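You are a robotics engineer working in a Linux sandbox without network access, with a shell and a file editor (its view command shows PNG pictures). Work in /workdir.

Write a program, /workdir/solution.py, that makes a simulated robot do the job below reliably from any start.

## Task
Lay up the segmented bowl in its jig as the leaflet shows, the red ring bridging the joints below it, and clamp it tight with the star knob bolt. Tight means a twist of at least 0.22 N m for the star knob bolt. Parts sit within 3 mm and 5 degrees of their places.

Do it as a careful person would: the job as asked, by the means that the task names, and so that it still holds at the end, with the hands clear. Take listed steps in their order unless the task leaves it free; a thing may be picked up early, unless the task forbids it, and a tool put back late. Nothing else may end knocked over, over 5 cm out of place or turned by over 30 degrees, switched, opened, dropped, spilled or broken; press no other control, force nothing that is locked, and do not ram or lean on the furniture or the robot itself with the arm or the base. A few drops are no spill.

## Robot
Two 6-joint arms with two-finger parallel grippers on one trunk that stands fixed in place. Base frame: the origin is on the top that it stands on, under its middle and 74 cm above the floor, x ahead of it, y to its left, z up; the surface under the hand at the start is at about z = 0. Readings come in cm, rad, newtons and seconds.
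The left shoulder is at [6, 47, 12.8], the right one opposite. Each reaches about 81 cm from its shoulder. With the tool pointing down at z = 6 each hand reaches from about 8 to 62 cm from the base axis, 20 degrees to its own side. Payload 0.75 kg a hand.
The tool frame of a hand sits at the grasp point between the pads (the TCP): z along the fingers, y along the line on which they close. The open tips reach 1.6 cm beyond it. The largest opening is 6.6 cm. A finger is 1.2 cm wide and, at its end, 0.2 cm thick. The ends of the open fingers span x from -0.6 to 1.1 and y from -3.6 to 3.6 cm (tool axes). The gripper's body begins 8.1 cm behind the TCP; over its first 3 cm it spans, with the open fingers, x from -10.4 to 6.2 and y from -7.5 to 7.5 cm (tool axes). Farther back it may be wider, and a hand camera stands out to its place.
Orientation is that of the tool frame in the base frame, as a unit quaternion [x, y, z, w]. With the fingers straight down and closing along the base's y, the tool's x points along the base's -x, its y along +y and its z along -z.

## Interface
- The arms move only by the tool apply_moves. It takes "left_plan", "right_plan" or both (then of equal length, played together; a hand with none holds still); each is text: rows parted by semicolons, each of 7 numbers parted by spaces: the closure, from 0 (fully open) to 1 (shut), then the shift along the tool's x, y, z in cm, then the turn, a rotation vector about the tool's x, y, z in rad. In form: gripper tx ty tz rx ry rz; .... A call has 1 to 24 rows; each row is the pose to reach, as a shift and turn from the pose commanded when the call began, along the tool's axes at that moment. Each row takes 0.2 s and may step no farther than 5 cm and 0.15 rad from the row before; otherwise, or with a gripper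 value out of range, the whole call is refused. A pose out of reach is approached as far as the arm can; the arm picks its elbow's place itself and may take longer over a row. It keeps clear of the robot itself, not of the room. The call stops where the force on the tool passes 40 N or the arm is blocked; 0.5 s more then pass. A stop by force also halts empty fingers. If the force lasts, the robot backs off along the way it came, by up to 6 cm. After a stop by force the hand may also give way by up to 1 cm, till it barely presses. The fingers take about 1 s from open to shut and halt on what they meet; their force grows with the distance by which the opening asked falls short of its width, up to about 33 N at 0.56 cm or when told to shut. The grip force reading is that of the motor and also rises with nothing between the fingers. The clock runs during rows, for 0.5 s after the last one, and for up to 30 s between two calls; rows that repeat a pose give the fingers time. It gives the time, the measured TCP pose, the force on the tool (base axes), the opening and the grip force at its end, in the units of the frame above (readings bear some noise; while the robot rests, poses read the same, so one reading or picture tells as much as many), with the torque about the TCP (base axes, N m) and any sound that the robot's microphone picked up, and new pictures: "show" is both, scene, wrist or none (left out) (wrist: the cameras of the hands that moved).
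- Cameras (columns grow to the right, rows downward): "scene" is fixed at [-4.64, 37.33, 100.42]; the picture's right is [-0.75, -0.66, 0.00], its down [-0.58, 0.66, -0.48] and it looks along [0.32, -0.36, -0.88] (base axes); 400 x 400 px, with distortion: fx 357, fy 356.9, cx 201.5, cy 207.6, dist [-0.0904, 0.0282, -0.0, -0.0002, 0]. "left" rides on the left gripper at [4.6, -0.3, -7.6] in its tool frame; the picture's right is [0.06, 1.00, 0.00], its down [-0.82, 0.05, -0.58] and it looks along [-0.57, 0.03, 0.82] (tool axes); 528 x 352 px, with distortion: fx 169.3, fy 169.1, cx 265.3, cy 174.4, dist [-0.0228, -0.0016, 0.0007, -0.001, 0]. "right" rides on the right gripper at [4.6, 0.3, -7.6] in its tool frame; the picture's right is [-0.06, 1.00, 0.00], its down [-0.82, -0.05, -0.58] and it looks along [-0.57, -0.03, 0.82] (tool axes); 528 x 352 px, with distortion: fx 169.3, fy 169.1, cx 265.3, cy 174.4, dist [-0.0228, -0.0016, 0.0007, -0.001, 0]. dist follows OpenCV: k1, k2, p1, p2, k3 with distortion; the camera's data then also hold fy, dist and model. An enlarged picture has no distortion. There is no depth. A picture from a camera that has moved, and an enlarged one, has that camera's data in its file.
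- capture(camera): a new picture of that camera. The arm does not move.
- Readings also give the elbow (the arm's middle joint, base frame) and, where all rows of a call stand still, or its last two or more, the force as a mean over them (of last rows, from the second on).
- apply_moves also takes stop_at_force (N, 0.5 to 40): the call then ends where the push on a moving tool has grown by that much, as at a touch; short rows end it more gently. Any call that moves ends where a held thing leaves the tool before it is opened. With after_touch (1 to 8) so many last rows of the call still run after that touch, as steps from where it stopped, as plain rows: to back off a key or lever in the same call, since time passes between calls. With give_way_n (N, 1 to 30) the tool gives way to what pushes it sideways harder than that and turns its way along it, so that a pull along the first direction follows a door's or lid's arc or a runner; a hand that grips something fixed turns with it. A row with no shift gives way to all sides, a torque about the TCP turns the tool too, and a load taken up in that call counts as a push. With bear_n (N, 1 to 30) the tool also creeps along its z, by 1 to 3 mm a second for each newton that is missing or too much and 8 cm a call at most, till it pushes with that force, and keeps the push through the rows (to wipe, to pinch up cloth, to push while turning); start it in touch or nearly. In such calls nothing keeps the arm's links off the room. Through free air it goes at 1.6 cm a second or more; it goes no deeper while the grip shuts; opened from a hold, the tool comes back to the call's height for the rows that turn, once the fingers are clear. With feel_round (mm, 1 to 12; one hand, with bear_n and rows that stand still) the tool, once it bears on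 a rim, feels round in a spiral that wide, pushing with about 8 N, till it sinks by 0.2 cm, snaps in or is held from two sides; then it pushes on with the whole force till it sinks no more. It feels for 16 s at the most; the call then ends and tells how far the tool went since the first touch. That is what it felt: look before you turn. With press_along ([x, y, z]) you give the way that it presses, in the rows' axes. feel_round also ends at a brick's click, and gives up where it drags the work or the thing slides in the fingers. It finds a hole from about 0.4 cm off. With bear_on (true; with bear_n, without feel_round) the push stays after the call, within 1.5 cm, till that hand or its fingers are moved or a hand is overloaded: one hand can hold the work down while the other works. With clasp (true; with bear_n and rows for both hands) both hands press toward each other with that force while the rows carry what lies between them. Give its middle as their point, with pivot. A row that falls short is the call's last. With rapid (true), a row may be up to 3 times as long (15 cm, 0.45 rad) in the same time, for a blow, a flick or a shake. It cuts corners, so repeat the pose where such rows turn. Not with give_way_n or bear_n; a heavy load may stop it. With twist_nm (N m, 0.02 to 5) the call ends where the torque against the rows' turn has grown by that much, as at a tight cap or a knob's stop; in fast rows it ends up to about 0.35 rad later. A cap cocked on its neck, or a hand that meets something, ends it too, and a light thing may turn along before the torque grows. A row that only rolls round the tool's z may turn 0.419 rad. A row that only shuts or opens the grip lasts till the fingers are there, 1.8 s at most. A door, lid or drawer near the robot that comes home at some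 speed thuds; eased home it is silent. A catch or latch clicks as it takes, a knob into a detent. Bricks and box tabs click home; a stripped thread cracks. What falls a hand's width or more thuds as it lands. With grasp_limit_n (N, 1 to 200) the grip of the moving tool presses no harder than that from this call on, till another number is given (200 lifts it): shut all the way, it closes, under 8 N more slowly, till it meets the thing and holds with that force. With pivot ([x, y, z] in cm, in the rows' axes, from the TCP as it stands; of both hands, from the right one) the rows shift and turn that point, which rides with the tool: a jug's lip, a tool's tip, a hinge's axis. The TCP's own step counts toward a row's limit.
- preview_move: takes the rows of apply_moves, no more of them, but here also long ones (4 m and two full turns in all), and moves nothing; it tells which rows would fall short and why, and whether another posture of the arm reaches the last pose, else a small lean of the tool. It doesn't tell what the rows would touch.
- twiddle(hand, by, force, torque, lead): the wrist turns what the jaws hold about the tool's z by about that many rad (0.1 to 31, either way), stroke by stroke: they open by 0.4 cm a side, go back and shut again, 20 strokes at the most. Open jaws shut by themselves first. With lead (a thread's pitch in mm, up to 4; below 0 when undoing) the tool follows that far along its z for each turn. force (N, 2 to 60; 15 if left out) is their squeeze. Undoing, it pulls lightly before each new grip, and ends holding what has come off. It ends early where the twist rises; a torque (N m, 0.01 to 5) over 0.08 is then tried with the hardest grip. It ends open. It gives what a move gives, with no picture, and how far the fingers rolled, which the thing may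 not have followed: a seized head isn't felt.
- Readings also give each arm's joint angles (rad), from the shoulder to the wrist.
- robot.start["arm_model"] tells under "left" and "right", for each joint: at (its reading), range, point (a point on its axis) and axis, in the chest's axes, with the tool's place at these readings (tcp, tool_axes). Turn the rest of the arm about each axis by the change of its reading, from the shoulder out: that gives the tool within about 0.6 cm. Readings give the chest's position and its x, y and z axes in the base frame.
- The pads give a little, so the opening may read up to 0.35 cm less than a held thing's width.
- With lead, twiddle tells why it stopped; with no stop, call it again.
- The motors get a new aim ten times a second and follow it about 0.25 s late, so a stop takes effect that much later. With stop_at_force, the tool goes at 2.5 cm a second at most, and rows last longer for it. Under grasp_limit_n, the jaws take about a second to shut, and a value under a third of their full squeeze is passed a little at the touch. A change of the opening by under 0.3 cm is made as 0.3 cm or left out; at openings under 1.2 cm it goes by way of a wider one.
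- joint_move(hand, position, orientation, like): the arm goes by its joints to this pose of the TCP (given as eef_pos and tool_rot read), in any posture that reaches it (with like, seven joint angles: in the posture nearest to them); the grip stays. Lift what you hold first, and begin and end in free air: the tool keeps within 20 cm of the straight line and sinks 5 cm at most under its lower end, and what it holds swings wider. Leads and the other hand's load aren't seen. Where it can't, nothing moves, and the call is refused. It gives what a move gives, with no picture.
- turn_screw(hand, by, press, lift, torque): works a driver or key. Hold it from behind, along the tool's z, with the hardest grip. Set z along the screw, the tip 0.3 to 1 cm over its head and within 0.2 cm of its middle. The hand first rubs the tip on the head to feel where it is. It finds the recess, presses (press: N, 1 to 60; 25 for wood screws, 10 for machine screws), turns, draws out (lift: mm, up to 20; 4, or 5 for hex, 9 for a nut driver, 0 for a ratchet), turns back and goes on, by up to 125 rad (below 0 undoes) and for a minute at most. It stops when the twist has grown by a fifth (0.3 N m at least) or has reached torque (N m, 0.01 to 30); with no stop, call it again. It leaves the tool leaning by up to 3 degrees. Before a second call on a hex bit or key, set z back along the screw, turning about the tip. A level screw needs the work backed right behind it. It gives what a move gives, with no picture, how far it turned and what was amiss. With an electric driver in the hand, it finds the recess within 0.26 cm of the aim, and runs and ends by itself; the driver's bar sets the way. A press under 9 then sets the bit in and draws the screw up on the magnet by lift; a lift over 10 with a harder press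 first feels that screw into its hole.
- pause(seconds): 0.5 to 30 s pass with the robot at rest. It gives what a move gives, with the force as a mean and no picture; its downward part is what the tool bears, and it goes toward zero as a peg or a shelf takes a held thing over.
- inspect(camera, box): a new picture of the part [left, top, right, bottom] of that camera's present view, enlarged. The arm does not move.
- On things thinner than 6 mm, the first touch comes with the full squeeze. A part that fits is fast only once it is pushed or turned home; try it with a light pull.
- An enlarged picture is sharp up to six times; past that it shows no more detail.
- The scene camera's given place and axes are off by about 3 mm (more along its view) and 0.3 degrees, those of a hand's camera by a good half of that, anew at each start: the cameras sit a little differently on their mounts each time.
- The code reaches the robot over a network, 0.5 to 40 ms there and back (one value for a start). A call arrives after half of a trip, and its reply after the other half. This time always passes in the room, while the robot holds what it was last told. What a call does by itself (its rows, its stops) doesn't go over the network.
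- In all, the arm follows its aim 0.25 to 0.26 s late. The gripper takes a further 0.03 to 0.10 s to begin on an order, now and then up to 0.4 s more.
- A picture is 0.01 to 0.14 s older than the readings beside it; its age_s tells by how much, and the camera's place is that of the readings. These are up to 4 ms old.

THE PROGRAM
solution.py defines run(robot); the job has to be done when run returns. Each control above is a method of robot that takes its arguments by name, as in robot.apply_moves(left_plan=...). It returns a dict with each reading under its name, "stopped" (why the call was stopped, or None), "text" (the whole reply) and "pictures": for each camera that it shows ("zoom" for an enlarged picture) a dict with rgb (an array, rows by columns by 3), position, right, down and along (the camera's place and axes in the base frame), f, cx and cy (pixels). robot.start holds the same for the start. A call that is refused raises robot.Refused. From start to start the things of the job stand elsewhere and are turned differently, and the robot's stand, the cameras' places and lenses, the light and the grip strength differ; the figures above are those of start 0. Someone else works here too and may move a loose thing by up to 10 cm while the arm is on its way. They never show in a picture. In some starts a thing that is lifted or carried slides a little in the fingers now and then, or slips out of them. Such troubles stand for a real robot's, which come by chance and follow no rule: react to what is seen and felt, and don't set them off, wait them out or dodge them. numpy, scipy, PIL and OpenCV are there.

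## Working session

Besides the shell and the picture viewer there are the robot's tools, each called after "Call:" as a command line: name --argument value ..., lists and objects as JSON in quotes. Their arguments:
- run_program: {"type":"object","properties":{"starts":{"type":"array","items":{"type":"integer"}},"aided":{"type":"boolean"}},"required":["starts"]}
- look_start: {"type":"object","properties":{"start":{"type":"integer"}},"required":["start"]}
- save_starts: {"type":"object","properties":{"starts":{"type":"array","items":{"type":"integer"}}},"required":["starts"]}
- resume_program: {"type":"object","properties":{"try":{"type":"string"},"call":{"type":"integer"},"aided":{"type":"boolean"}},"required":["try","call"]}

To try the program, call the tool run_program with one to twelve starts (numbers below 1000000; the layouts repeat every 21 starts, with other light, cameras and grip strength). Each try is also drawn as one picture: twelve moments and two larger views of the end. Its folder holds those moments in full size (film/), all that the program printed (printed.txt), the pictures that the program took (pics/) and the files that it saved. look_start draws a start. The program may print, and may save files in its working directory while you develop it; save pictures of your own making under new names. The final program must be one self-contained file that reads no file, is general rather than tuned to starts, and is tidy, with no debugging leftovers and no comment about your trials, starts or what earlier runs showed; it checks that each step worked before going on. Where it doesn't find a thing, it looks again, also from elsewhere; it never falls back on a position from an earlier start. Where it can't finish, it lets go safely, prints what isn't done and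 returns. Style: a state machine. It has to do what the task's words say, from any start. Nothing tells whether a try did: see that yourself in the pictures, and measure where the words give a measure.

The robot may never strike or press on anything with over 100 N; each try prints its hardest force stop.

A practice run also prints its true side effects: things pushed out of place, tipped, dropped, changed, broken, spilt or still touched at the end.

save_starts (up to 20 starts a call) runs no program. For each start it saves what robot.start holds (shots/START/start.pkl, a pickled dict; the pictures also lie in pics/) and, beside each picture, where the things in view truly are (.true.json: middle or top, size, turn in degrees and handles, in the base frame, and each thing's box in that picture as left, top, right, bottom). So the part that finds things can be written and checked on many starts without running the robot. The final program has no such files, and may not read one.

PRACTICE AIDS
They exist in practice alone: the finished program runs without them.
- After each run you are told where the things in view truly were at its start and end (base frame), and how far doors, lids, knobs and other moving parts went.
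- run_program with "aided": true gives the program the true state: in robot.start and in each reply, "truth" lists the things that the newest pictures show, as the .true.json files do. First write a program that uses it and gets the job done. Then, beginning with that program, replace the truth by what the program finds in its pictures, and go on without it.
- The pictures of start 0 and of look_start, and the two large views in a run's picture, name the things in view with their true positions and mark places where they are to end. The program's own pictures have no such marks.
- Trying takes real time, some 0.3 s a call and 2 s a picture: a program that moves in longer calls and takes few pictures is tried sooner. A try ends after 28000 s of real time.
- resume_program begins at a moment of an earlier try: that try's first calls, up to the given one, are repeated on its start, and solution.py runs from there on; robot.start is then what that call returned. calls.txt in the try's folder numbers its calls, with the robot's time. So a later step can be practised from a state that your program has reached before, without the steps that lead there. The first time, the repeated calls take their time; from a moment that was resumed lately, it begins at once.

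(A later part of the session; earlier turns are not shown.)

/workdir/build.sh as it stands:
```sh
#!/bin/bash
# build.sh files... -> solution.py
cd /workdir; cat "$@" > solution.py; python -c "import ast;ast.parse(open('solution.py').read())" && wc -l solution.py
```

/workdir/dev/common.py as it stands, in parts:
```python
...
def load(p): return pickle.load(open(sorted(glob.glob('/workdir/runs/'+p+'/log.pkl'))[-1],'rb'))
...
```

```bash
cd /workdir && cat src/6_planner.py; cat dev/logwrap.py
```

```text
# ------------------------------------------------------------------------------------------ planner

INWARD_LIMIT = 76.3 * DEG
HOVER, LIFT, RELAY_COST = 7.0, 5.0, 8.0
SKEWS = (0, -14, 14, -25, 25, -33, 33, -39, 39, -44, 44, -49, 49)
PAD = (0.2, 0, 1.1)
PALM = np.array([(x, s * y) for x, y in ((6.2, 4), (3.5, 7.5), (-4, 7.5), (-10.4, 3.5)) for s in (-1, 1)])
BODY = np.vstack([extrude(PALM, -8.1, -12), extrude([(-12.5, -3), (-12.5, 3)], -11, -15),
                  extrude(polygon(4.5, 8), -12, -24)])
KNUCKLES = extrude([(x, y) for x in (-2.5, 2.5) for y in (-7, 7)], -5.8, -8.1)


class Room:
    """The obstacles as points, to tell which postures and ways are clear."""

    hulls = {}

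    def __init__(self, world, without=None):
        self.world = world
        face = [(12 * t + back, y, 29 * t) for t in np.linspace(0, 1, 14) for y in np.linspace(-21, 21, 18)
                for back in (np.linspace(0, 20 * (1 - t), 6) if abs(y) == 21 else [0])]
        columns = [(centre, radius, z) for centre, _ in ROBOT_FEET[1:]
                   for radius, z in ((10.5, 1), (8.5, 4), (8.5, 8), (8.5, 12), (8, 16))]
        columns += [((0, 0), 5 if z < 8 else 3.2, z) for z in range(1, 45, 3)]
        self.points = np.vstack([apply(world.leaflet.pose, face)]
                                + [extrude(polygon(r, int(r * 3)) + c, z, z)[:int(r * 3)] for c, r, z in columns]
                                + [apply(t.pose, np.vstack([t.shape.samples[::2, :3], t.shape.corners, t.shape.skin]))
                                   for t in (world.jig, *world.things) if t is not without])

    def hand(self, opening):
        key = round(opening, 1)
        if key not in self.hulls:
            pieces = [finger(key, -1), finger(key, 1), KNUCKLES, BODY]
            self.hulls[key] = [(points, hull(points)) for points in pieces]
        return self.hulls[key]

    def gap(self, corners, planes, frame, points, floor):
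        """How far a convex piece in this pose stays from the points, the floor and the walls, at least."""
        placed = apply(frame, corners)
        x, y, z = (placed - self.world.jig.place).T
        gap = min(z.min() - floor, TABLE_AHEAD - x.max(), TABLE_ASIDE + y.min(), TABLE_ASIDE + 10 - y.max(), 3.0)
        near = points[((points > placed.min(axis=0) - 3) & (points < placed.max(axis=0) + 3)).all(axis=1)]
        return min(gap, outside(planes @ inv(frame), near).min()) if len(near) else gap

    def free_for(self, thing, frame, gap):
        return all(self.gap(corners, planes, frame, self.points, -3) > gap for corners, planes in thing.shape.solids)

    def finger_gaps(self, thing, tool, opening):
        """How far each finger stays from the thing that it is to take."""
        return [outside(planes @ inv(tool), thing.surface()).min() for _, planes in self.hand(opening)[:2]]

    def clearance(self, tool, opening, held=None, floor=0.0):
        """The gaps round the fingers, with what they hold, and round the rest of the hand."""
        points = self.points[norm(self.points[:, :2] - tool[:2, 3], axis=1) < 32]
        gaps = [self.gap(corners, planes, tool, points, floor) for corners, planes in self.hand(opening)]
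        load = [self.gap(corners, planes, tool @ held.in_hand, points, floor)
                for corners, planes in held.shape.solids] if held else []
        return min(gaps[:2] + load), min(gaps[2:])

    def route(self, arm, goal, held=None):
        """Joint angles along a clear way to the goal, raised and drawn in as far as need be."""
        def gaps(q):
            return self.clearance(arm.forward(q)[0], max(arm.opening, arm.width()), held, floor=3.0)

        start = arm.joints()
        times = np.linspace(0, 1, max(len(arm.steps(start, goal)) + 1, 5))[1:-1]
        tool, jacobian, _ = arm.chain((start + goal) / 2)
        inward = unit(np.r_[(arm.shoulder - tool[:3, 3])[:2], 0])
        needed = np.minimum(np.minimum(gaps(start), gaps(goal)) - 0.2, [1.5, 1.2])
        for lift, pull in ((0, 0), (1.5, 0), (3, 0), (3, 5), (7, 0), (7, 6), (5, 12), (13, 6), (13, 14), (7, -6), (20, 10)):
            bulge = np.linalg.solve(jacobian.T @ jacobian + np.eye(6), jacobian[:3].T @ (lift * Z + pull * inward))
            bulge[3:] = 0, -bulge[1] - bulge[2], 0
            path = start + np.outer(times, goal - start) + np.outer(np.sin(np.pi * times) ** 0.7, bulge)
            if all(allowed(arm, q, 0) and (gaps(q) >= needed).all() for q in path):
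                return [*path, goal]
        raise Trouble(f"no clear way for the {arm.name} arm")

    def strain(self, arm, tool, opening, finger_gap=1.2):
        """How awkward a pose is for the arm, or None if it is out of reach or not clear."""
        q = arm.solve(tool)
        if q is None or q[2] < 0.5 or q[4] < 0.45:
            return None
        q = arm.inverse(tool) if abs(q[0] * arm.side - INWARD_LIMIT) < 0.15 else q - arm.errors[:6]
        if not allowed(arm, q, 0.06):
            return None
        fingers, body = self.clearance(tool, opening)
        if fingers < finger_gap or body < 1.0:
            return None
        return (max(0.8 - q[2], 0) * 2 + max(0.9 - q[4], 0) * 2 + max(abs(q[5]) - 2.6, 0)
                + max(2.5 - body, 0) * 0.6 + max(q[0] * arm.side - INWARD_LIMIT + 0.1, 0) * 4)

    def vantage(self, arm, point, distance, heading=None, side=None):
        """A pose from which the hand's camera sees this point well, facing this way or aslant from this
        side if one is given."""
        bearing = np.arctan2(*(point - arm.shoulder)[1::-1])
        sight = arm.mount[:3, 3] + distance * unit(np.array([-0.17, 0, 1]))
        leans = [(0, 0)] + [axis * angle * DEG for axis in polygon(1, 8, bearing) for angle in (12, 24, 36)]
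        found, roll = [], arm.joints()[5]
        for yaw, lean in itertools.product(np.arange(-150, 151, 30) * DEG, leans):
            tool = turn([*lean, 0]) @ turn(Z * (bearing + yaw)) @ DOWN
            tool[:3, 3] = point - tool[:3, :3] @ sight
            strain = self.strain(arm, tool, arm.opening, 2.5)
            if strain is not None:
                strain += 0.3 * abs(yaw + roll) if heading is None else abs(yaw - heading)
                slant = unit(tool[:3, :3] @ (arm.mount[:3, 3] - sight))[:2]
                strain += 2 * norm(lean) if side is None else 6 * norm(slant - polygon(0.45, 1, side))
                found.append((strain, len(found), tool))
        if not found:
            raise Trouble(f"the {arm.name} camera cannot be brought to see the place")
        return min(found)[2]


def allowed(arm, q, margin):
    """Whether these motor angles are within the joints' ranges and keep the arm off the trunk."""
    low, high = arm.limits.T
    return (q > low + margin).all() and (q < high - margin).all() and q[0] * arm.side < INWARD_LIMIT - margin / 4


class Grasp:
    """A way to take a kind of thing from above. The pads close along a heading across a point of the
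    thing as it lies on a level top, and the lowest corner of their tips comes to that point's height.
    It is good enough to "seat" the thing in the jig, only to "carry" it aside, or only to "slide" it.
    A thing that stands on edge (rolled by that angle) is taken to "tip" it, and let go half way over."""

    def __init__(self, kind, point, heading, lean, opening, width, use, cost=0.0, rolled=0):
        tool = turn(Z * heading * DEG) @ DOWN @ turn(Y * lean * DEG)
        lowest = apply(tool, finger(opening, 1)[:2])[:, 2].min()
        tool[:3, 3] = np.subtract(point, [*apply(tool, PAD)[:2], lowest])
        self.in_hand, self.opening, self.width = inv(tool) @ on_edge(kind, rolled), opening, width
        self.use, self.cost = use, cost + (lean / 40) ** 2
        self.ending = inv(RESTS[kind]) @ shift(z=0.2 * bool(rolled)) @ on_edge(kind, rolled / 2)


def on_edge(kind, angle):
    """The pose of a thing on a level top, when it is rolled up from lying flat by this angle."""
    frame = turn(Y * angle * DEG) @ RESTS[kind]
    corners = apply(frame, SHAPES[kind].corners)
    return shift(-corners[:, 0].mean(), 0, -corners[:, 2].min()) @ frame if angle else frame


def tip_grasps(kind, height, thickness):
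    return [Grasp(kind, (0, 0, height - 1.2), heading, lean, thickness + 1.6, thickness, "tip", 2, rolled)
            for rolled in (-90, 90) for heading in (-90, 90) for lean in range(-45, 46, 15)]


def segment_grasps(kind, width):
    """Always across the two parallel faces: a grip on the slanted ends would squeeze the segment out."""
    return ([Grasp(kind, (0, 0, 0.9), heading, lean, width + room, width, "seat" if abs(lean) < 40 else "carry", cost)
             for heading in (-90, 90) for lean in range(-48, 49, 12) for room, cost in ((1.4, 0), (0.7, 1.5))]
            + [Grasp(kind, (0, y, 1.35), heading, lean, width + 0.6, width, "carry", 4)
               for heading in (-90, 90) for lean in (-30, 0, 30) for y in (-0.8, 0.8)]
            + [Grasp(kind, (0, 0, 1.3), heading, lean, FULL_OPENING, width, "slide")
               for heading in (-90, 90) for lean in range(-56, 57, 8)] + tip_grasps(kind, width, RING))


GRASPS = {
    "dark": segment_grasps("dark", BIG_WIDTH),
    "pale": segment_grasps("pale", BIG_WIDTH),
    "red": segment_grasps("red", RED_WIDTH),
    "foot": [Grasp("foot", (0, 0, 1.65), 0, lean, 6.2, 4.6, "seat") for lean in (-30, -15, 0, 15, 30)],
    "spacer": [Grasp("spacer", (0, 0, 0.35), 0, lean, 4.8, 3.4, "seat") for lean in (-30, -15, 0, 15, 30)]
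    + tip_grasps("spacer", 3.4, SPACER),
    "bolt": [Grasp("bolt", (0, 0, 0.7), heading, lean, 5.6, 4.0, "seat" if heading == 0 and -40 < lean < 0 else "carry")
             for heading in (0, 180) for lean in range(-45, 46, 15)],
}
Move = namedtuple("Move", "thing arm grasp source target slot")


class Planner:
    """Chooses which arm takes which thing, how, and whether it has to be set aside on the way."""

    def __init__(self, world, arms):
        self.world, self.arms, self.failures = world, arms, Counter()

    def ways(self, kind, *uses):
        return [(arm, grasp) for arm in self.arms for grasp in GRASPS[kind] if grasp.use in uses]

    def holds(self, room, poses, ways, lift):
        """For each of these ways (an arm and a grasp) that works at one of the poses: its cost and that pose."""
        found = {}
        for (arm, grasp), frame in itertools.product(ways, poses):
            tool = frame @ inv(grasp.in_hand)
            cost = room.strain(arm, tool, grasp.opening, 0.12)
            others = (tool @ shift(z=-HOVER), shift(z=lift) @ tool)
            if cost is not None and all(room.strain(arm, other, grasp.opening, 0.12) is not None for other in others):
                cost += grasp.cost / 2 + 0.03 * abs(arm.solve(tool)[5]) + self.failures[arm, grasp]
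                if cost < found.get((arm, grasp), [np.inf])[0]:
                    found[arm, grasp] = (cost, frame)
        return found

    def picks(self, thing):
        ways = self.ways(thing.kind, "seat", "carry", *["tip"] * thing.astray)
        return self.holds(Room(self.world, thing), alike(thing.kind, thing.pose, thing.astray), ways, LIFT)

    def seats(self, slot):
        room = Room(self.world, self.world.occupant(slot))
        return self.holds(room, alike(slot.kind, slot.pose, spun=True), self.ways(slot.kind, "seat"), 3.4)

    def choose(self, things, slots, busy):
        """The next move, such that as many things as can be go straight to their slots."""
        picks, seats = [self.picks(thing) for thing in things], [self.seats(slot) for slot in slots]
        costs, ways = np.zeros((len(things), len(slots))), {}
        for (i, thing), (j, slot) in itertools.product(enumerate(things), enumerate(slots)):
            direct = {way: picks[i][way][0] + seats[j][way][0] + 0.3 * (way[0] is not busy)
                      for way in picks[i] if way in seats[j]}
            ways[i, j] = min(direct, key=direct.get, default=None)
            costs[i, j] = direct.get(ways[i, j], RELAY_COST * (1 + (not picks[i]) + 9 * (not seats[j])))
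            costs[i, j] += (100 * max(0.88 - thing.merit, 0) - 20 * (thing.slot is slot)
                            + 0.01 * norm(thing.place - slot.pose[:3, 3]))
        pairs = sorted(zip(*linear_sum_assignment(costs)), key=costs.__getitem__)
        for i, j in pairs:
            way = ways[i, j]
            if way:
                return Move(things[i], *way, picks[i][way][1], seats[j][way][1], slots[j])
            if things[i].slot:
                return self.clear_away(things[i])
            move = self.relay(things[i], picks[i], seats[j]) if picks[i] else self.slide(things[i])
            if move:
                return move
        return self.push(things[pairs[0][0]])

    def relay(self, thing, picks, seats):
        """A move to a free place on the table from where the thing can go on to its slot."""
        picks, seats = cheapest(picks, 8), cheapest(seats, 8)
        room, options = Room(self.world, thing), []
        for tried, frame in enumerate(self.free_places(room, thing, self.world.jig.place)):
            poses = alike(thing.kind, frame)
            firsts = self.holds(room, poses, picks, LIFT)
            seconds = firsts and self.holds(room, poses, seats, LIFT)
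            if seconds:
                onward = min(seconds[way][0] + seats[way][0] for way in seconds)
                options += [(picks[way][0] + cost + onward, way, target) for way, (cost, target) in firsts.items()]
            if options and (tried > 60 or not PERIODS[thing.kind] or min(option[0] for option in options) < 1.2):
                break
        if options:
            _, way, target = min(options, key=lambda option: option[0])
            return Move(thing, *way, picks[way][1], target, None)

    def askew_grips(self, room, thing):
        """Ways to straddle a segment askew, so that the jaws turn it square as they shut, the cheapest
        first. With each goes the pose that the segment is turned to."""
        found = []
        for (arm, grasp), skew in itertools.product(self.ways(thing.kind, "slide"), SKEWS):
            turned = thing.pose @ turn(Z * skew * DEG)
            tool = turned @ inv(grasp.in_hand)
            low, high = room.finger_gaps(thing, tool, grasp.opening)
            turned = shift(*tool[:3, 1] * (low - high) / 2) @ turned
            if low + high > 0.75 and room.free_for(thing, turned, 0.2):
                found += [(cost + 0.6 / (low + high) + abs(skew) / 60, arm, grasp, turned)
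                          for cost, _ in self.holds(room, [turned], [(arm, grasp)], 0).values()]
        return [grip[1:] for grip in sorted(found, key=lambda grip: grip[0])]

    def slide(self, thing):
        """A move that slides a segment which cannot be gripped well along the table to where it can."""
        room = Room(self.world, thing)
        steps = itertools.product(range(-9, 10, 3), range(-9, 10, 3), [0], [0], [0], np.arange(-60, 61, 20) * DEG)
        motions = sorted(map(np.array, steps), key=lambda step: norm(step[:2]) + 4 * abs(step[5]))
        for (arm, grasp, turned), motion in itertools.product(self.askew_grips(room, thing)[:5], motions):
            sweep = [nudge(turned, motion * part) for part in (1, 0.75, 0.5, 0.25)]
            if all(self.world.on_table(frame[:3, 3], 3) and room.free_for(thing, frame, 0.4)
                   and self.holds(room, [frame], [(arm, grasp)], 0) for frame in sweep):
                picks = self.holds(room, sweep[:1], self.ways(thing.kind, "seat"), LIFT)
                if picks and min(cost for cost, _ in picks.values()) < 0.5:
                    return Move(thing, arm, grasp, turned, sweep[0], None)

    def clear_away(self, thing):
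        """A move that takes a thing that is astray or in the way, and lays it flat on the table."""
        for way, (_, source) in cheapest(self.picks(thing), 1).items():
            return self.set_aside(Move(thing, *way, source, None, None))
        return self.push(thing)

    def push(self, thing):
        """A move in which the shut fingertips push a thing squarely toward the open."""
        room, middle = Room(self.world, thing), apply(thing.pose, thing.shape.filling().mean(axis=0))
        around = room.points[room.points[:, 2] > middle[2] - 0.6, :2]

        def crowding(step):
            gap = cdist(around, thing.surface()[:, :2] + step).min()
            return 0.03 * norm(middle[:2] + step - [26, np.copysign(24, middle[1])]) - min(gap, 1.5)

        for step in sorted((step for length in (2, 3.5) for step in polygon(length, 4, yaw_of(thing.pose))), key=crowding):
            target, options = shift(*step) @ thing.pose, []
            for heading, lean in itertools.product(range(0, 360, 20), range(-48, 49, 16)):
                grasp = Grasp(thing.kind, middle, heading, lean, 0, 0, "slide")
                tools = (shift(*-back * unit(step)) @ RESTS[thing.kind] @ inv(grasp.in_hand) for back in np.arange(8, 0, -0.15))
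                *_, last_clear = None, *itertools.takewhile(lambda tool: min(room.finger_gaps(thing, tool, 0)) > 0.3, tools)
                if last_clear is not None:
                    grasp.in_hand = inv(last_clear) @ thing.pose
                    ways = self.holds(room, [thing.pose], [(arm, grasp) for arm in self.arms], 0)
                    options += [(ways[way][0], way) for way in self.holds(room, [target], ways, 0)]
            if options:
                return Move(thing, *min(options, key=lambda option: option[0])[1], thing.pose, target, None)
        self.world.lose(thing)
        raise Trouble(f"the {thing.kind} part lies where the fingers cannot get at it")

    def set_aside(self, move):
        """The move that puts the thing down, in the same grasp, on a free place nearby."""
        thing, arm, grasp = move[:3]
        room, options = Room(self.world, thing), []
        for tried, frame in enumerate(self.free_places(room, thing, thing.place)):
            poses = [flat @ grasp.ending for flat in alike(thing.kind, frame)]
            options += self.holds(room, poses, [(arm, grasp)], LIFT).values()
            cost, target = min(options, key=lambda option: option[0], default=(np.inf, None))
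            if cost - grasp.cost / 2 - self.failures[arm, grasp] < 0.1 + tried / 100:
                break
        if not options:
            raise Trouble(f"there is no free place for the {thing.kind} part")
        return move._replace(target=target, slot=None)

    def free_places(self, room, thing, near):
        """Poses in which the thing could lie on the table with room to spare, the nearest first."""
        grid = np.array(list(itertools.product(np.arange(14, 54, 3.0), np.arange(-45, 46, 3.0), [0])))
        low = room.points[room.points[:, 2] < 8, :2]
        for spot in sorted(grid[self.world.on_table(grid, 5)], key=lambda spot: norm(spot - near)):
            if norm(spot - self.world.jig.place) > 13 and norm(low - spot[:2], axis=1).min() > 3.5:
                for yaw in np.arange(0, max(PERIODS[thing.kind], 0.01), 30 * DEG):
                    frame = level(*spot, yaw) @ RESTS[thing.kind]
                    if room.free_for(thing, frame, 2):
                        yield frame


def cheapest(holds, count):
    return dict(sorted(holds.items(), key=lambda item: item[1][0])[:count])


def alike(kind, frame, spun=False):
    """The poses that are as good as this one: a round thing may be spun about its axis. (The bolt's
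    pose on the table tells which side is up, so it is spun only if asked.)"""
    if not PERIODS[kind] or kind == "bolt" and spun:
        return [frame @ turn(Z * yaw) for yaw in np.arange(0, 360, 20) * DEG]
    return [frame]


import pickle, time, traceback
class Watchdog(BaseException): pass
T0=time.time()
class Logged:
    def __init__(s,r): s.r=r; s.start=r.start; s.Refused=r.Refused; s.log=[('start',{},dict(r.start))]
    def __getattr__(s,n):
        def f(**kw):
            t=time.time()
            if t-T0>2100 or len(s.log)>1100: raise Watchdog('watchdog')
            try: r=getattr(s.r,n)(**kw)
            except s.Refused as e: s.log.append((n,kw,{'refused':str(e)})); raise
            s.log.append((n,kw,dict(r,wall=(t,time.time())))); return r
        return f
_run=run
def run(robot):
    L=Logged(robot)
    try: _run(L)
    except (Exception,Watchdog): print(traceback.format_exc()[-900:])
    finally: pickle.dump(L.log,open('log.pkl','wb'))
```

```bash
cd /workdir && ./build.sh src/*.py dev/logwrap.py
```

```text
2005 solution.py
```

Call:
run_program --starts '[70]'

```text
start 70: the program ran to its end; ended at 766 s after 454 calls; force stops 0; side effects: none; picture: runs/030_start70/film.png
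truly, at the start (base frame, cm): dark segment middle [3.3, 17.5, 1.0], turned -162.0 degrees; pale segment middle [7.0, -24.0, 1.0], turned -174.0 degrees; dark segment middle [11.0, 26.2, 1.0], turned 80.0 degrees; pale segment middle [26.3, 22.9, 1.0], turned 23.0 degrees; dark segment middle [31.2, -26.0, 1.0], turned -160.0 degrees; pale segment middle [21.4, 39.8, 1.0], turned 19.0 degrees; dark segment middle [41.7, -23.1, 1.0], turned 70.0 degrees; pale segment middle [31.9, -43.8, 1.0], turned -170.0 degrees; red segment middle [22.2, -30.0, 1.0], turned -14.0 degrees; red segment middle [37.0, 15.5, 1.0], turned -55.0 degrees; red segment middle [10.9, 7.0, 1.0], turned -13.0 degrees; red segment middle [40.1, -5.0, 1.0], turned -53.0 degrees; red segment middle [47.1, 35.5, 1.0], turned -78.0 degrees; red segment middle [19.5, -39.6, 1.0], turned -47.0 degrees; red segment middle [10.8, -11.3, 1.0], turned 77.0 degrees; red segment middle [36.9, 23.2, 1.0], turned -89.0 degrees
truly, at the end (base frame, cm): dark segment middle [19.5, 2.9, 2.6], turned -180.0 degrees; pale segment middle [7.0, -24.0, 1.0], turned -174.0 degrees; dark segment middle [26.4, 10.0, 2.6], turned 90.0 degrees; pale segment middle [31.3, 8.0, 2.6], turned 45.0 degrees; dark segment middle [26.6, -4.0, 2.6], turned -90.0 degrees; pale segment middle [21.6, 7.9, 2.6], turned 135.0 degrees; dark segment middle [33.5, 3.0, 2.6], turned 0.0 degrees; pale segment middle [21.6, -2.0, 2.6], turned -135.0 degrees; red segment middle [22.2, -30.0, 1.0], turned -14.0 degrees; red segment middle [37.0, 15.5, 1.0], turned -55.0 degrees; red segment middle [10.9, 7.0, 1.0], turned -13.0 degrees; red segment middle [40.1, -5.0, 1.0], turned -53.0 degrees; red segment middle [47.1, 35.5, 1.0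], turned -78.0 degrees; red segment middle [19.5, -39.6, 1.0], turned -47.0 degrees; red segment middle [10.8, -11.3, 1.0], turned 77.0 degrees; red segment middle [36.9, 23.2, 1.0], turned -89.0 degrees
 the commanded pose is now the measured one)
approach: the right arm stopped (stopped in row 20 (right hand): the arm was blocked (upper arm on something outside); the commanded pose is now the measured one)
examine: the right arm stopped (stopped in row 5 (right hand): the arm was blocked (upper arm on something outside); the commanded pose is now the measured one)
search: the right arm stopped (stopped in row 8 (right hand): the arm was blocked (upper arm on something outside); the commanded pose is now the measured one)
approach: the right arm stopped (stopped in row 5 (right hand): the arm was blocked (upper arm on something outside); the commanded pose is now the measured one)
examine: the right arm stopped (stopped in row 5 (right hand): the arm was blocked (upper arm on something outside); the commanded pose is now the measured one)
approach: the right arm stopped (stopped in row 6 (right hand): the arm was blocked (upper arm on something outside); the commanded pose is now the measured one)
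examine: the right arm stopped (stopped in row 7 (right hand): the arm was blocked (upper arm on something outside); the commanded pose is now the measured one)
search: the right arm stopped (stopped in row 5 (right hand): the arm was blocked (upper arm on something outside); the commanded pose is now the measured one)
search: the right arm stopped (stopped in row 4 (right hand): the arm was blocked; the commanded pose is now the measured one)
approach: the right arm stopped (stopped in row 24 (right hand): the arm was blocked (upper arm on something outside); the commanded pose is now the measured one)
examine: the right arm stopped (stopped in row 7 (right hand): the arm was blocked (upper arm on something outside); the commanded pose is now the measured one)
approach: the right arm stopped (stopped in row 6 (right hand): the arm was blocked (upper arm on something outside); the commanded pose is now the measured one)
examine: the right arm stopped (stopped in row 3 (right hand): the arm was blocked (upper arm on something outside); the commanded pose is now the measured one)
search: the right arm stopped (stopped in row 3 (right hand): the arm was blocked (upper arm on something outside); the commanded pose is now the measured one)
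Not done: 1 pale part(s) not in place.
Not done: 8 red part(s) not in place.
Not done: 1 foot part(s) not in place.
Not done: 1 spacer part(s) not in place.
Not done: 1 bolt part(s) not in place.
Not done: the bowl is not clamped.
```

```bash
cd /workdir && head -30 runs/030_start70/printed.txt | cut -c1-220; cat dev/r1.py | head -60; cat dev/pics.py
```

```text
grip: the grip on the dark part is 4.4 cm wide
grip: the grip on the pale part is 0.0 cm wide
approach: the right arm stopped (stopped in row 5 (right hand): the arm was blocked (upper arm on something outside); the commanded pose is now the measured one)
examine: the right arm stopped (stopped in row 5 (right hand): the arm was blocked; the commanded pose is now the measured one)
search: the right arm stopped (stopped in row 3 (right hand): the arm was blocked (upper arm on something outside); the commanded pose is now the measured one)
search: the right arm stopped (stopped in row 6 (right hand): the arm was blocked (upper arm on something outside); the commanded pose is now the measured one)
search: the right arm stopped (stopped in row 4 (right hand): the arm was blocked; the commanded pose is now the measured one)
approach: the right arm stopped (stopped in row 20 (right hand): the arm was blocked (upper arm on something outside); the commanded pose is now the measured one)
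examine: the right arm stopped (stopped in row 5 (right hand): the arm was blocked (upper arm on something outside); the commanded pose is now the measured one)
search: the right arm stopped (stopped in row 8 (right hand): the arm was blocked (upper arm on something outside); the commanded pose is now the measured one)
approach: the right arm stopped (stopped in row 5 (right hand): the arm was blocked (upper arm on something outside); the commanded pose is now the measured one)
examine: the right arm stopped (stopped in row 5 (right hand): the arm was blocked (upper arm on something outside); the commanded pose is now the measured one)
approach: the right arm stopped (stopped in row 6 (right hand): the arm was blocked (upper arm on something outside); the commanded pose is now the measured one)
examine: the right arm stopped (stopped in row 7 (right hand): the arm was blocked (upper arm on something outside); the commanded pose is now the measured one)
search: the right arm stopped (stopped in row 5 (right hand): the arm was blocked (upper arm on something outside); the commanded pose is now the measured one)
search: the right arm stopped (stopped in row 4 (right hand): the arm was blocked; the commanded pose is now the measured one)
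approach: the right arm stopped (stopped in row 24 (right hand): the arm was blocked (upper arm on something outside); the commanded pose is now the measured one)
examine: the right arm stopped (stopped in row 7 (right hand): the arm was blocked (upper arm on something outside); the commanded pose is now the measured one)
approach: the right arm stopped (stopped in row 6 (right hand): the arm was blocked (upper arm on something outside); the commanded pose is now the measured one)
examine: the right arm stopped (stopped in row 3 (right hand): the arm was blocked (upper arm on something outside); the commanded pose is now the measured one)
search: the right arm stopped (stopped in row 3 (right hand): the arm was blocked (upper arm on something outside); the commanded pose is now the measured one)
Not done: 1 pale part(s) not in place.
Not done: 8 red part(s) not in place.
Not done: 1 foot part(s) not in place.
Not done: 1 spacer part(s) not in place.
Not done: 1 bolt part(s) not in place.
Not done: the bowl is not clamped.
from replay import *
G={}; ims=[]
def hook(J,n,i0):
    m=J.move; d=G['difference']; inv=np.linalg.inv; S=np.array([10,10,10,57.3,57.3,57.3]); r=J.link.readings
    if n=='survey': print('survey',dict(J.world.missing()),[(t.kind,t.place[:2].round().tolist(),round(float(t.merit),2)) for t in J.world.things if t.merit<.85]); return
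    if not m or n=='choose': return
    v=J.views[-1]; t=m.thing; s=f'{J.R.i:4d} {n:9s}{t.kind:6s}{m.arm.name[0]} '
    if n in('approach','carry','check') and v.i>i0:
        s+=f'sup {v.support.get(t) or 0:.2f} jig {v.support.get(J.world.jig) or 0:.2f} cam {d(v.pose,v.prior)*S} '
        ims.append(draw(v,[J.world.jig,*J.world.things],2,crop=(120,60,410,320),label=n,gain=1.3))
    if n=='approach': s+=f'stand {v.standout(t)[0]:.2f}'
    if n=='approach': s+=f' {m.grasp.use} {t.place} {G["yaw_of"](t.pose)*57.3:.0f}'
    if n=='grip': s+=f'w {m.arm.width()} {d(t.in_hand,m.grasp.in_hand)*S if t.in_hand is not None else ""}'
    if n=='carry': s+=f'inhand {d(t.in_hand,m.grasp.in_hand)*S}'
    if n=='seat': s+=f'calls {J.R.i-i0} at {d(inv(m.target)@m.arm.tool()@t.in_hand,np.eye(4))*S} F {r[m.arm.name+"_wrist_force"]}'
    if n=='check': s+=f'off {d(inv(m.target)@t.pose,np.eye(4))*S}'
    print(s)
J=replay(sys.argv[1],hook,G=G)
a,b=(int(x) for x in sys.argv[2:4]) if len(sys.argv)>2 else (0,9)
tile(ims[a:b],3,size=.8)
# pics.py RUN first last [cols]: list calls and tile the hand pictures in that range
from replay import *
L=pickle.load(open(sorted(glob.glob('/workdir/runs/'+sys.argv[1]))[-1]+'/log.pkl','rb')); a,b=int(sys.argv[2]),int(sys.argv[3]); ims=[]
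for i,(n,k,r) in list(enumerate(L))[a:b]:
    if n in('capture','inspect'):
        im=list(r['pictures'].values())[0]['rgb'].copy(); cv2.putText(im,str(i),(3,16),0,.6,(255,255,0),2); ims.append(im)
    elif 'refused' in r: print(i,n,r)
    else:
        h=k.get('hand') or ('left' if 'left_plan' in k else 'right'); print(i,n[:5],h[0],r['time'],r[h+'_eef_pos'],'w',r[h+'_grip_width'],r[h+'_grip_force'],'F',r[h+'_wrist_force'],(r['stopped'] or '')[:90])
if ims: tile(ims[:12],3,size=.8)
```

View /workdir/runs/030_start70/film.png

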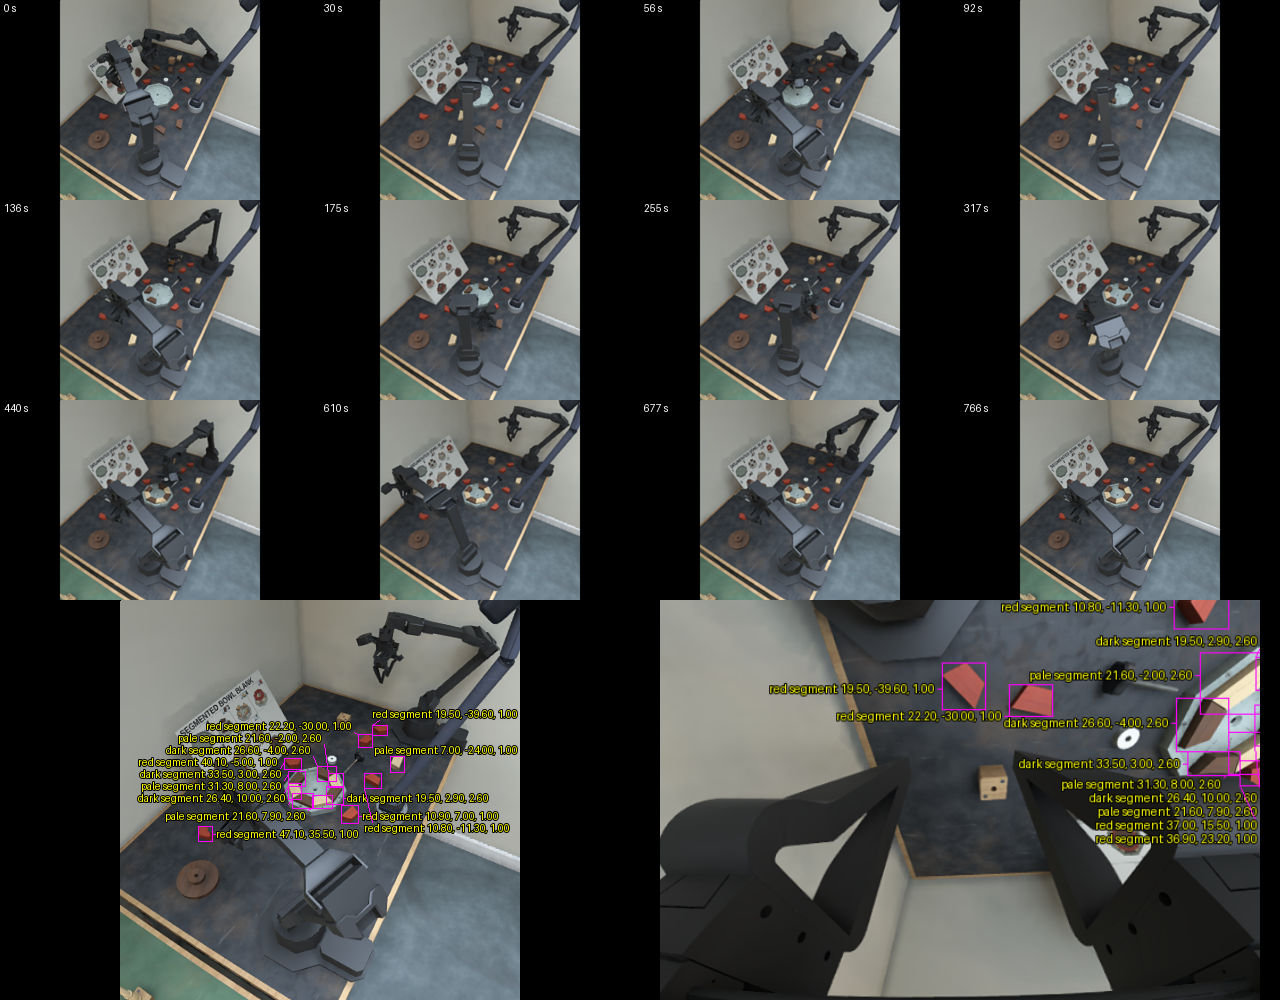

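```bash
cd /workdir/dev && cat > t50.py <<'E'
from replay import *
L=pickle.load(open(sorted(glob.glob('/workdir/runs/'+sys.argv[1]))[-1]+'/log.pkl','rb'))
for i,(n,k,r) in enumerate(L):
    if r.get('stopped'):
        h=k.get('hand') or ('left' if 'left_plan' in k else 'right')
        print(i,r['time'],h,r[h+'_eef_pos'],'q',r[h+'_joint angles'],'el',r[h+'_elbow'],'F',r[h+'_wrist_force'],r['stopped'][28:90])
E
python t50.py '030*'; python r1.py '030*' 0 9 2>&1 | cut -c1-170 | head -90
```

```text
315 517.3 right [22.0, -38.04, 20.76] q [0.398, -0.616, 0.0, 2.19, 0.103, 1.532, 0.084] el [-5.52, -51.8, 40.69] F [-1.2, -2.2, -1.1] ): the arm was blocked (upper arm on something outside); the c
317 519.6 right [21.5, -34.38, 19.24] q [0.515, -0.517, 0.0, 2.185, 0.169, 1.501, -0.072] el [-2.41, -51.8, 41.8] F [1.0, 1.8, 0.7] ): the arm was blocked; the commanded pose is now the measured
319 521.6 right [21.51, -35.03, 19.29] q [0.515, -0.517, 0.0, 2.18, 0.14, 1.522, -0.059] el [-2.41, -51.8, 41.8] F [1.4, 0.4, 0.2] ): the arm was blocked (upper arm on something outside); the c
327 533.1 right [16.13, -42.66, 21.79] q [0.26, -0.864, 0.0, 2.271, 0.08, 1.723, -0.134] el [-12.31, -51.9, 36.8] F [-0.1, -0.1, -1.1] ): the arm was blocked (upper arm on something outside); the c
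329 535.3 right [17.66, -41.11, 22.55] q [0.293, -0.782, 0.0, 2.215, 0.113, 1.705, -0.178] el [-10.2, -51.89, 38.3] F [2.1, 1.2, 0.4] ): the arm was blocked; the commanded pose is now the measured
379 631.8 right [12.09, -23.32, 11.97] q [1.138, -0.384, 0.0, 2.349, 0.253, 1.084, 1.452] el [3.61, -52.19, 42.91] F [-0.4, -1.2, -1.2] d): the arm was blocked (upper arm on something outside); the 
385 643.1 right [10.46, -25.69, 13.38] q [1.101, -0.384, 0.0, 2.307, 0.3, 1.304, 0.81] el [3.39, -52.09, 42.8] F [-1.0, -0.5, -1.6] ): the arm was blocked (upper arm on something outside); the c
387 646.1 right [11.95, -26.71, 13.85] q [1.08, -0.386, 0.0, 2.281, 0.223, 1.353, 0.318] el [3.29, -52.1, 42.79] F [0.7, -0.4, 1.3] ): the arm was blocked (upper arm on something outside); the c
391 653.7 right [12.11, -22.78, 13.72] q [1.133, -0.384, 0.0, 2.288, 0.262, 1.154, -1.124] el [3.59, -52.18, 42.89] F [-0.5, -0.9, -2.0] ): the arm was blocked (upper arm on something outside); the c
393 656.1 right [11.96, -23.75, 12.92] q [1.134, -0.384, 0.0, 2.311, 0.243, 1.164, -0.7] el [3.59, -52.19, 42.9] F [-0.1, 0.3, -1.0] ): the arm was blocked (upper arm on something outside); the c
397 663.4 right [8.6, -23.74, 11.11] q [1.211, -0.384, 0.0, 2.389, 0.328, 1.096, -1.288] el [3.99, -52.3, 42.91] F [-0.6, -1.5, -0.6] ): the arm was blocked (upper arm on something outside); the c
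402 672.9 right [10.06, -25.3, 13.61] q [1.203, -0.382, 0.0, 2.283, 0.211, 1.297, 1.382] el [4.02, -52.29, 42.92] F [-0.9, -1.4, -0.7] ): the arm was blocked (upper arm on something outside); the c
404 675.3 right [9.73, -25.99, 13.63] q [1.203, -0.384, 0.0, 2.285, 0.211, 1.333, 1.033] el [4.02, -52.29, 42.92] F [-0.4, -0.1, 0.5] ): the arm was blocked (upper arm on something outside); the c
406 677.4 right [14.83, -28.79, 14.24] q [0.951, -0.394, 0.0, 2.271, 0.173, 1.401, 0.576] el [2.52, -51.89, 42.81] F [-0.3, -0.9, 0.7] ): the arm was blocked; the commanded pose is now the measured
420 701.7 right [11.04, -23.83, 11.52] q [1.04, -0.387, 0.0, 2.398, 0.428, 1.103, 1.234] el [3.0, -52.02, 42.8] F [0.4, -0.1, -0.3] d): the arm was blocked (upper arm on something outside); the 
426 709.4 right [10.16, -24.88, 14.0] q [1.201, -0.382, 0.0, 2.269, 0.215, 1.297, 0.843] el [3.88, -52.32, 42.91] F [-0.7, 0.0, -1.5] ): the arm was blocked (upper arm on something outside); the c
448 759.0 right [21.89, -38.06, 21.04] q [0.391, -0.623, 0.0, 2.187, 0.11, 1.541, 0.077] el [-5.68, -51.8, 40.62] F [0.3, -1.8, -0.9] ): the arm was blocked (upper arm on something outside); the c
450 760.9 right [21.94, -37.97, 20.42] q [0.393, -0.623, 0.0, 2.208, 0.113, 1.515, 0.154] el [-5.68, -51.8, 40.62] F [-0.4, -0.8, -0.7] ): the arm was blocked (upper arm on something outside); the c
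452 762.8 right [22.08, -38.19, 19.48] q [0.396, -0.618, 0.0, 2.234, 0.096, 1.485, 0.344] el [-5.6, -51.81, 40.71] F [0.7, 0.2, -1.4] ): the arm was blocked (upper arm on something outside); the c
survey {'pale': 1} [('foot', [39.0, 49.0], 0.77), ('red', [47.0, 35.0], 0.77)]
  45 approach dark  l sup 1.00 jig 0.00 cam [-0.1   0.6  -0.2   0.18  0.1   0.02] stand 0.97 seat [11.21 25.59  1.  ] 80
  49 grip     dark  l w 3.29 [-1.13  0.   -2.28  0.06 -0.3  -0.01]
  51 carry    dark  l sup 0.00 jig 1.00 cam [-0.18  0.23  0.33 -0.06 -0.01 -0.  ] inhand [-1.06 -0.17 -2.54  0.1  -0.94 -0.12]
  55 seat     dark  l calls 4 at [ 0.61  0.37 -0.03  0.09  0.05  0.01] F [1.7, -2.6, 0.2]
  57 release  dark  l 
  58 check    dark  l sup 0.98 jig 1.00 cam [ 0.03  0.29 -0.09 -0.11 -0.01 -0.04] off [ 0.36  0.31  0.15  0.03  0.03 -0.19]
  61 approach dark  r sup 1.00 jig 0.92 cam [-1.07 -0.54  1.55 -0.06 -0.23  0.02] stand 0.87 seat [ 41.77 -23.68   1.  ] 70
  66 grip     dark  r w 3.29 [ 0.5   0.    0.41  0.03  0.08 -0.18]
  68 carry    dark  r sup 0.00 jig 0.97 cam [-0.16 -0.83 -0.18  0.11 -0.06 -0.01] inhand [ 0.25 -0.32  0.83  0.05 -0.43 -0.42]
  73 seat     dark  r calls 5 at [-0.48  0.66 -0.54 -0.03  0.07 -0.04] F [-1.6, -2.4, 0.7]
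  75 release  dark  r 
  76 check    dark  r sup 0.87 jig 0.94 cam [-0.22 -0.25 -0.14  0.13 -0.04 -0.  ] off [-0.32  0.3  -0.53 -0.16  0.04 -0.29]
  78 approach dark  r sup 1.00 jig 0.00 cam [-0.16 -0.6   0.38  0.14 -0.1   0.02] stand 0.99 seat [ 31.35 -26.56   1.  ] -160
  83 grip     dark  r w 3.29 [ 0.38  0.   -0.08  0.07 -0.18  0.01]
  85 carry    dark  r sup 0.00 jig 0.97 cam [-0.21 -0.09 -0.16 -0.17 -0.03  0.07] inhand [-0.02 -0.26  0.2   0.06  0.   -0.11]
  93 seat     dark  r calls 8 at [ 0.7   1.14 -0.11  0.02 -0.02  0.01] F [1.4, 5.7, -2.4]
  95 release  dark  r 
  96 check    dark  r sup 1.00 jig 0.86 cam [ 0.35  0.1  -0.   -0.01  0.02  0.02] off [ 1.04  0.76 -0.19 -0.24  0.01  0.21]
 100 approach dark  l sup 1.00 jig 0.00 cam [ 0.22  0.17 -0.24 -0.07 -0.15  0.04] stand 1.00 slide [ 3.37 16.88  1.  ] -162
 103 grip     dark  l w 0.0 
 104 slide    dark  l 
 106 release  dark  l 
 107 check    dark  l sup 0.65 jig 0.00 cam [ 0.22  0.04  0.15  0.02 -0.02  0.03] off [ 1.57 -8.79  0.    0.    0.    4.61]
 109 approach dark  l sup 0.97 jig 0.00 cam [-0.06 -0.01  0.13 -0.02 -0.07 -0.01] stand 1.00 slide [ 3.65 15.87  1.  ] -157
 112 grip     dark  l w 0.0 [-1.25 -0.03  2.38  3.15  0.13  3.38]
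 113 slide    dark  l 
 115 release  dark  l 
 116 check    dark  l sup 0.59 jig 0.00 cam [ 0.15 -0.12  0.18  0.   -0.02 -0.  ] off [ 1.96 -9.19  0.   -0.   -0.    0.97]
 118 approach dark  l sup 1.00 jig 0.00 cam [-0.11  0.02  0.56 -0.01 -0.02  0.  ] stand 1.00 slide [ 3.94 14.85  1.  ] -156
 121 grip     dark  l w 4.4 [ 0.21 42.68 -7.33 64.35  0.04 58.23]
grip: the grip on the dark part is 4.4 cm wide
 123 recover  dark  l 
 133 approach dark  l sup 0.99 jig 0.00 cam [-0.02 -0.02  0.08  0.03 -0.01 -0.  ] stand 1.00 slide [ 4.11 14.3   1.  ] -135
 136 grip     dark  l w 3.4 
 137 slide    dark  l 
 139 release  dark  l 
 140 check    dark  l sup 0.66 jig 0.00 cam [-0.15 -0.08  0.12  0.05 -0.03  0.01] off [-1.21  3.49 -0.    0.    0.   -1.95]
 143 approach dark  l sup 0.73 jig 0.85 cam [-0.65  0.13  0.28  0.03  0.02 -0.03] stand 0.57 seat [ 7.42 17.2   1.  ] -104
 147 grip     dark  l w 3.29 [-0.51  0.   -0.81  0.01 -0.24 -0.18]
 149 carry    dark  l sup 0.00 jig 0.97 cam [ 0.06  0.2  -0.28  0.05 -0.01  0.02] inhand [-6.19  0.01 -3.3  -0.07 -1.77 -0.19]
 150 seat     dark  l calls 1 at [ 0.1  -0.35 -0.34  0.18 -0.21 -0.2 ] F [-0.2, -0.4, 3.3]
 152 release  dark  l 
 153 check    dark  l sup 1.00 jig 0.94 cam [-0.01 -0.18  0.08  0.08  0.    0.  ] off [ 0.01 -0.61 -0.    0.    0.   -0.21]
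 155 approach dark  l sup 1.00 jig 0.89 cam [ 0.05  0.08 -0.28 -0.04 -0.03  0.03] stand 0.99 seat [16.96 15.06  1.  ] -150
 159 grip     dark  l w 3.29 [ 0.06  0.    0.12 -0.06 -0.02  0.11]
 161 carry    dark  l sup 0.00 jig 0.93 cam [0.32 0.04 0.02 0.03 0.05 0.04] inhand [-0.28 -0.02  0.48  0.01  0.41  0.27]
 169 seat     dark  l calls 8 at [0.26 0.81 1.13 0.27 0.01 0.12] F [1.0, -3.8, -0.8]
 171 release  dark  l 
 172 check    dark  l sup 0.98 jig 0.87 cam [ 0.35 -0.3  -0.06  0.05  0.03 -0.03] off [0.69 0.58 1.07 0.13 0.03 0.1 ]
 174 approach pale  l sup 1.00 jig 0.86 cam [-0.1   0.33 -0.21 -0.04  0.03 -0.04] stand 1.00 seat [26.46 22.26  1.  ] 23
 179 grip     pale  l w 3.29 [-0.78  0.   -1.11 -0.08 -0.2   0.1 ]
 181 carry    pale  l sup 0.00 jig 0.97 cam [-0.25  0.16  0.18  0.07 -0.06  0.01] inhand [-1.13 -0.12 -0.89  0.19 -0.63 -0.08]
 188 seat     pale  l calls 7 at [-0.96  0.83 -0.41 -0.06 -0.06 -0.05] F [1.3, -3.8, -1.2]
 190 release  pale  l 
 191 check    pale  l sup 1.00 jig 0.94 cam [ 0.11 -0.11  0.41  0.01 -0.01 -0.  ] off [-1.06  0.52 -0.45 -0.09 -0.05  0.11]
 193 approach pale  l sup 1.00 jig 0.88 cam [ 0.25 -0.25 -0.28 -0.06 -0.02  0.01] stand 1.00 seat [21.61 39.21  1.  ] 19
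 197 grip     pale  l w 3.29 [-0.14  0.    0.16  0.08  0.2  -0.01]
 199 carry    pale  l sup 0.00 jig 1.00 cam [-0.07 -0.34  0.14  0.03  0.01  0.03] inhand [-0.29 -0.07  0.12  0.22 -0.62  0.04]
 204 seat     pale  l calls 5 at [ 1.04 -0.45  0.31 -0.44 -0.1  -0.38] F [2.8, -4.6, -0.9]
 206 release  pale  l 
 207 check    pale  l sup 1.00 jig 0.94 cam [ 0.   -0.13  0.2   0.    0.01 -0.02] off [ 0.84 -0.37  0.26 -0.44 -0.1  -0.1 ]
 210 approach pale  r sup 1.00 jig 0.00 cam [-0.24  0.08 -0.17  0.09  0.06  0.  ] stand 1.00 seat [ 31.93 -44.35   1.  ] -170
 214 grip     pale  r w 0.0 
grip: the grip on the pale part is 0.0 cm wide
 216 recover  pale  r 
 224 approach pale  r sup 1.00 jig 0.65 cam [-0.43  0.32  0.18 -0.04 -0.03  0.08] stand 1.00 seat [ 23.96 -48.22   1.  ] -161
 229 grip     pale  r w 3.29 [ 0.57  0.   -0.94 -0.07  0.02  0.02]
 231 carry    pale  r sup 0.00 jig 0.85 cam [ 0.51  0.08  0.11 -0.07  0.11  0.02] inhand [ 0.45 -0.25 -0.54  0.11  0.45 -0.15]
 240 seat     pale  r calls 9 at [-0.86 -0.05  0.38 -0.07  0.21  0.27] F [1.5, 4.1, 0.7]
 242 release  pale  r 
 243 check    pale  r sup 1.00 jig 0.95 cam [-0.16  0.31  0.29 -0.08 -0.04 -0.01] off [-1.17 -0.27  0.14  0.18  0.2   0.59]
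 246 approach pale  l sup 0.26 jig 0.99 cam [-0.2   0.02 -0.47 -0.05 -0.06  0.05] stand 0.93 seat [21.58  7.35  2.63] 135
 250 grip     pale  l w 3.29 [-0.86  0.    0.71  0.14  0.04 -0.03]
 252 carry    pale  l sup 0.00 jig 0.92 cam [-0.23  0.4  -0.24 -0.04 -0.08  0.01] inhand [-0.01 -0.15  0.83 -0.4   0.08 -0.24]
 258 seat     pale  l calls 6 at [0.69 0.66 0.54 0.02 0.14 0.07] F [1.2, -4.3, -1.5]
 260 release  pale  l 
 261 check    pale  l sup 1.00 jig 0.98 cam [ 0.03 -0.09 -0.12  0.06 -0.01 -0.03] off [ 0.45  0.45  0.47 -0.13  0.17  0.46]
 264 approach pale  r sup 0.19 jig 0.96 cam [ 0.3   0.17  0.34 -0.07  0.08 -0.06] stand 0.78 seat [21.58 -2.56  2.62] -134
 268 grip     pale  r w 3.29 [ 0.39  0.   -0.56 -0.02 -0.11  0.13]
 270 carry    pale  r sup 0.00 jig 0.91 cam [ 0.2   0.17  0.24 -0.01  0.1  -0.02] inhand [ 1.62 -0.29 -0.54  0.09  0.16  0.61]
 274 seat     pale  r calls 4 at [0.57 0.31 0.45 0.02 0.45 0.14] F [3.3, 5.8, -1.7]
 276 release  pale  r 
 277 check    pale  r sup 1.00 jig 0.95 cam [-0.13  0.15  0.38 -0.08 -0.01  0.  ] off [ 0.74  0.64  0.28  0.12  0.41 -0.07]
 280 approach pale  l sup 0.32 jig 0.97 cam [-0.01  0.38 -0.28 -0.07 -0.04  0.  ] stand 0.90 seat [21.5   7.24  2.65] 135
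 284 grip     pale  l w 3.29 [-0.02  0.   -0.46  0.12 -0.12 -0.2 ]
 286 carry    pale  l sup 0.00 jig 0.95 cam [ 0.11  0.43 -0.33 -0.06 -0.04 -0.08] inhand [ 1.04 -0.14 -0.01 -0.43 -0.09 -0.33]
 290 seat     pale  l calls 4 at [ 0.47  0.27  0.28 -0.26 -0.11  0.03] F [0.8, -3.8, -1.4]
 292 release  pale  l 
 293 check    pale  l sup 1.00 jig 0.98 cam [ 0.04  0.05  0.03  0.03  0.02 -0.03] off [ 0.78  0.02  0.2  -0.28 -0.11  0.21]
```

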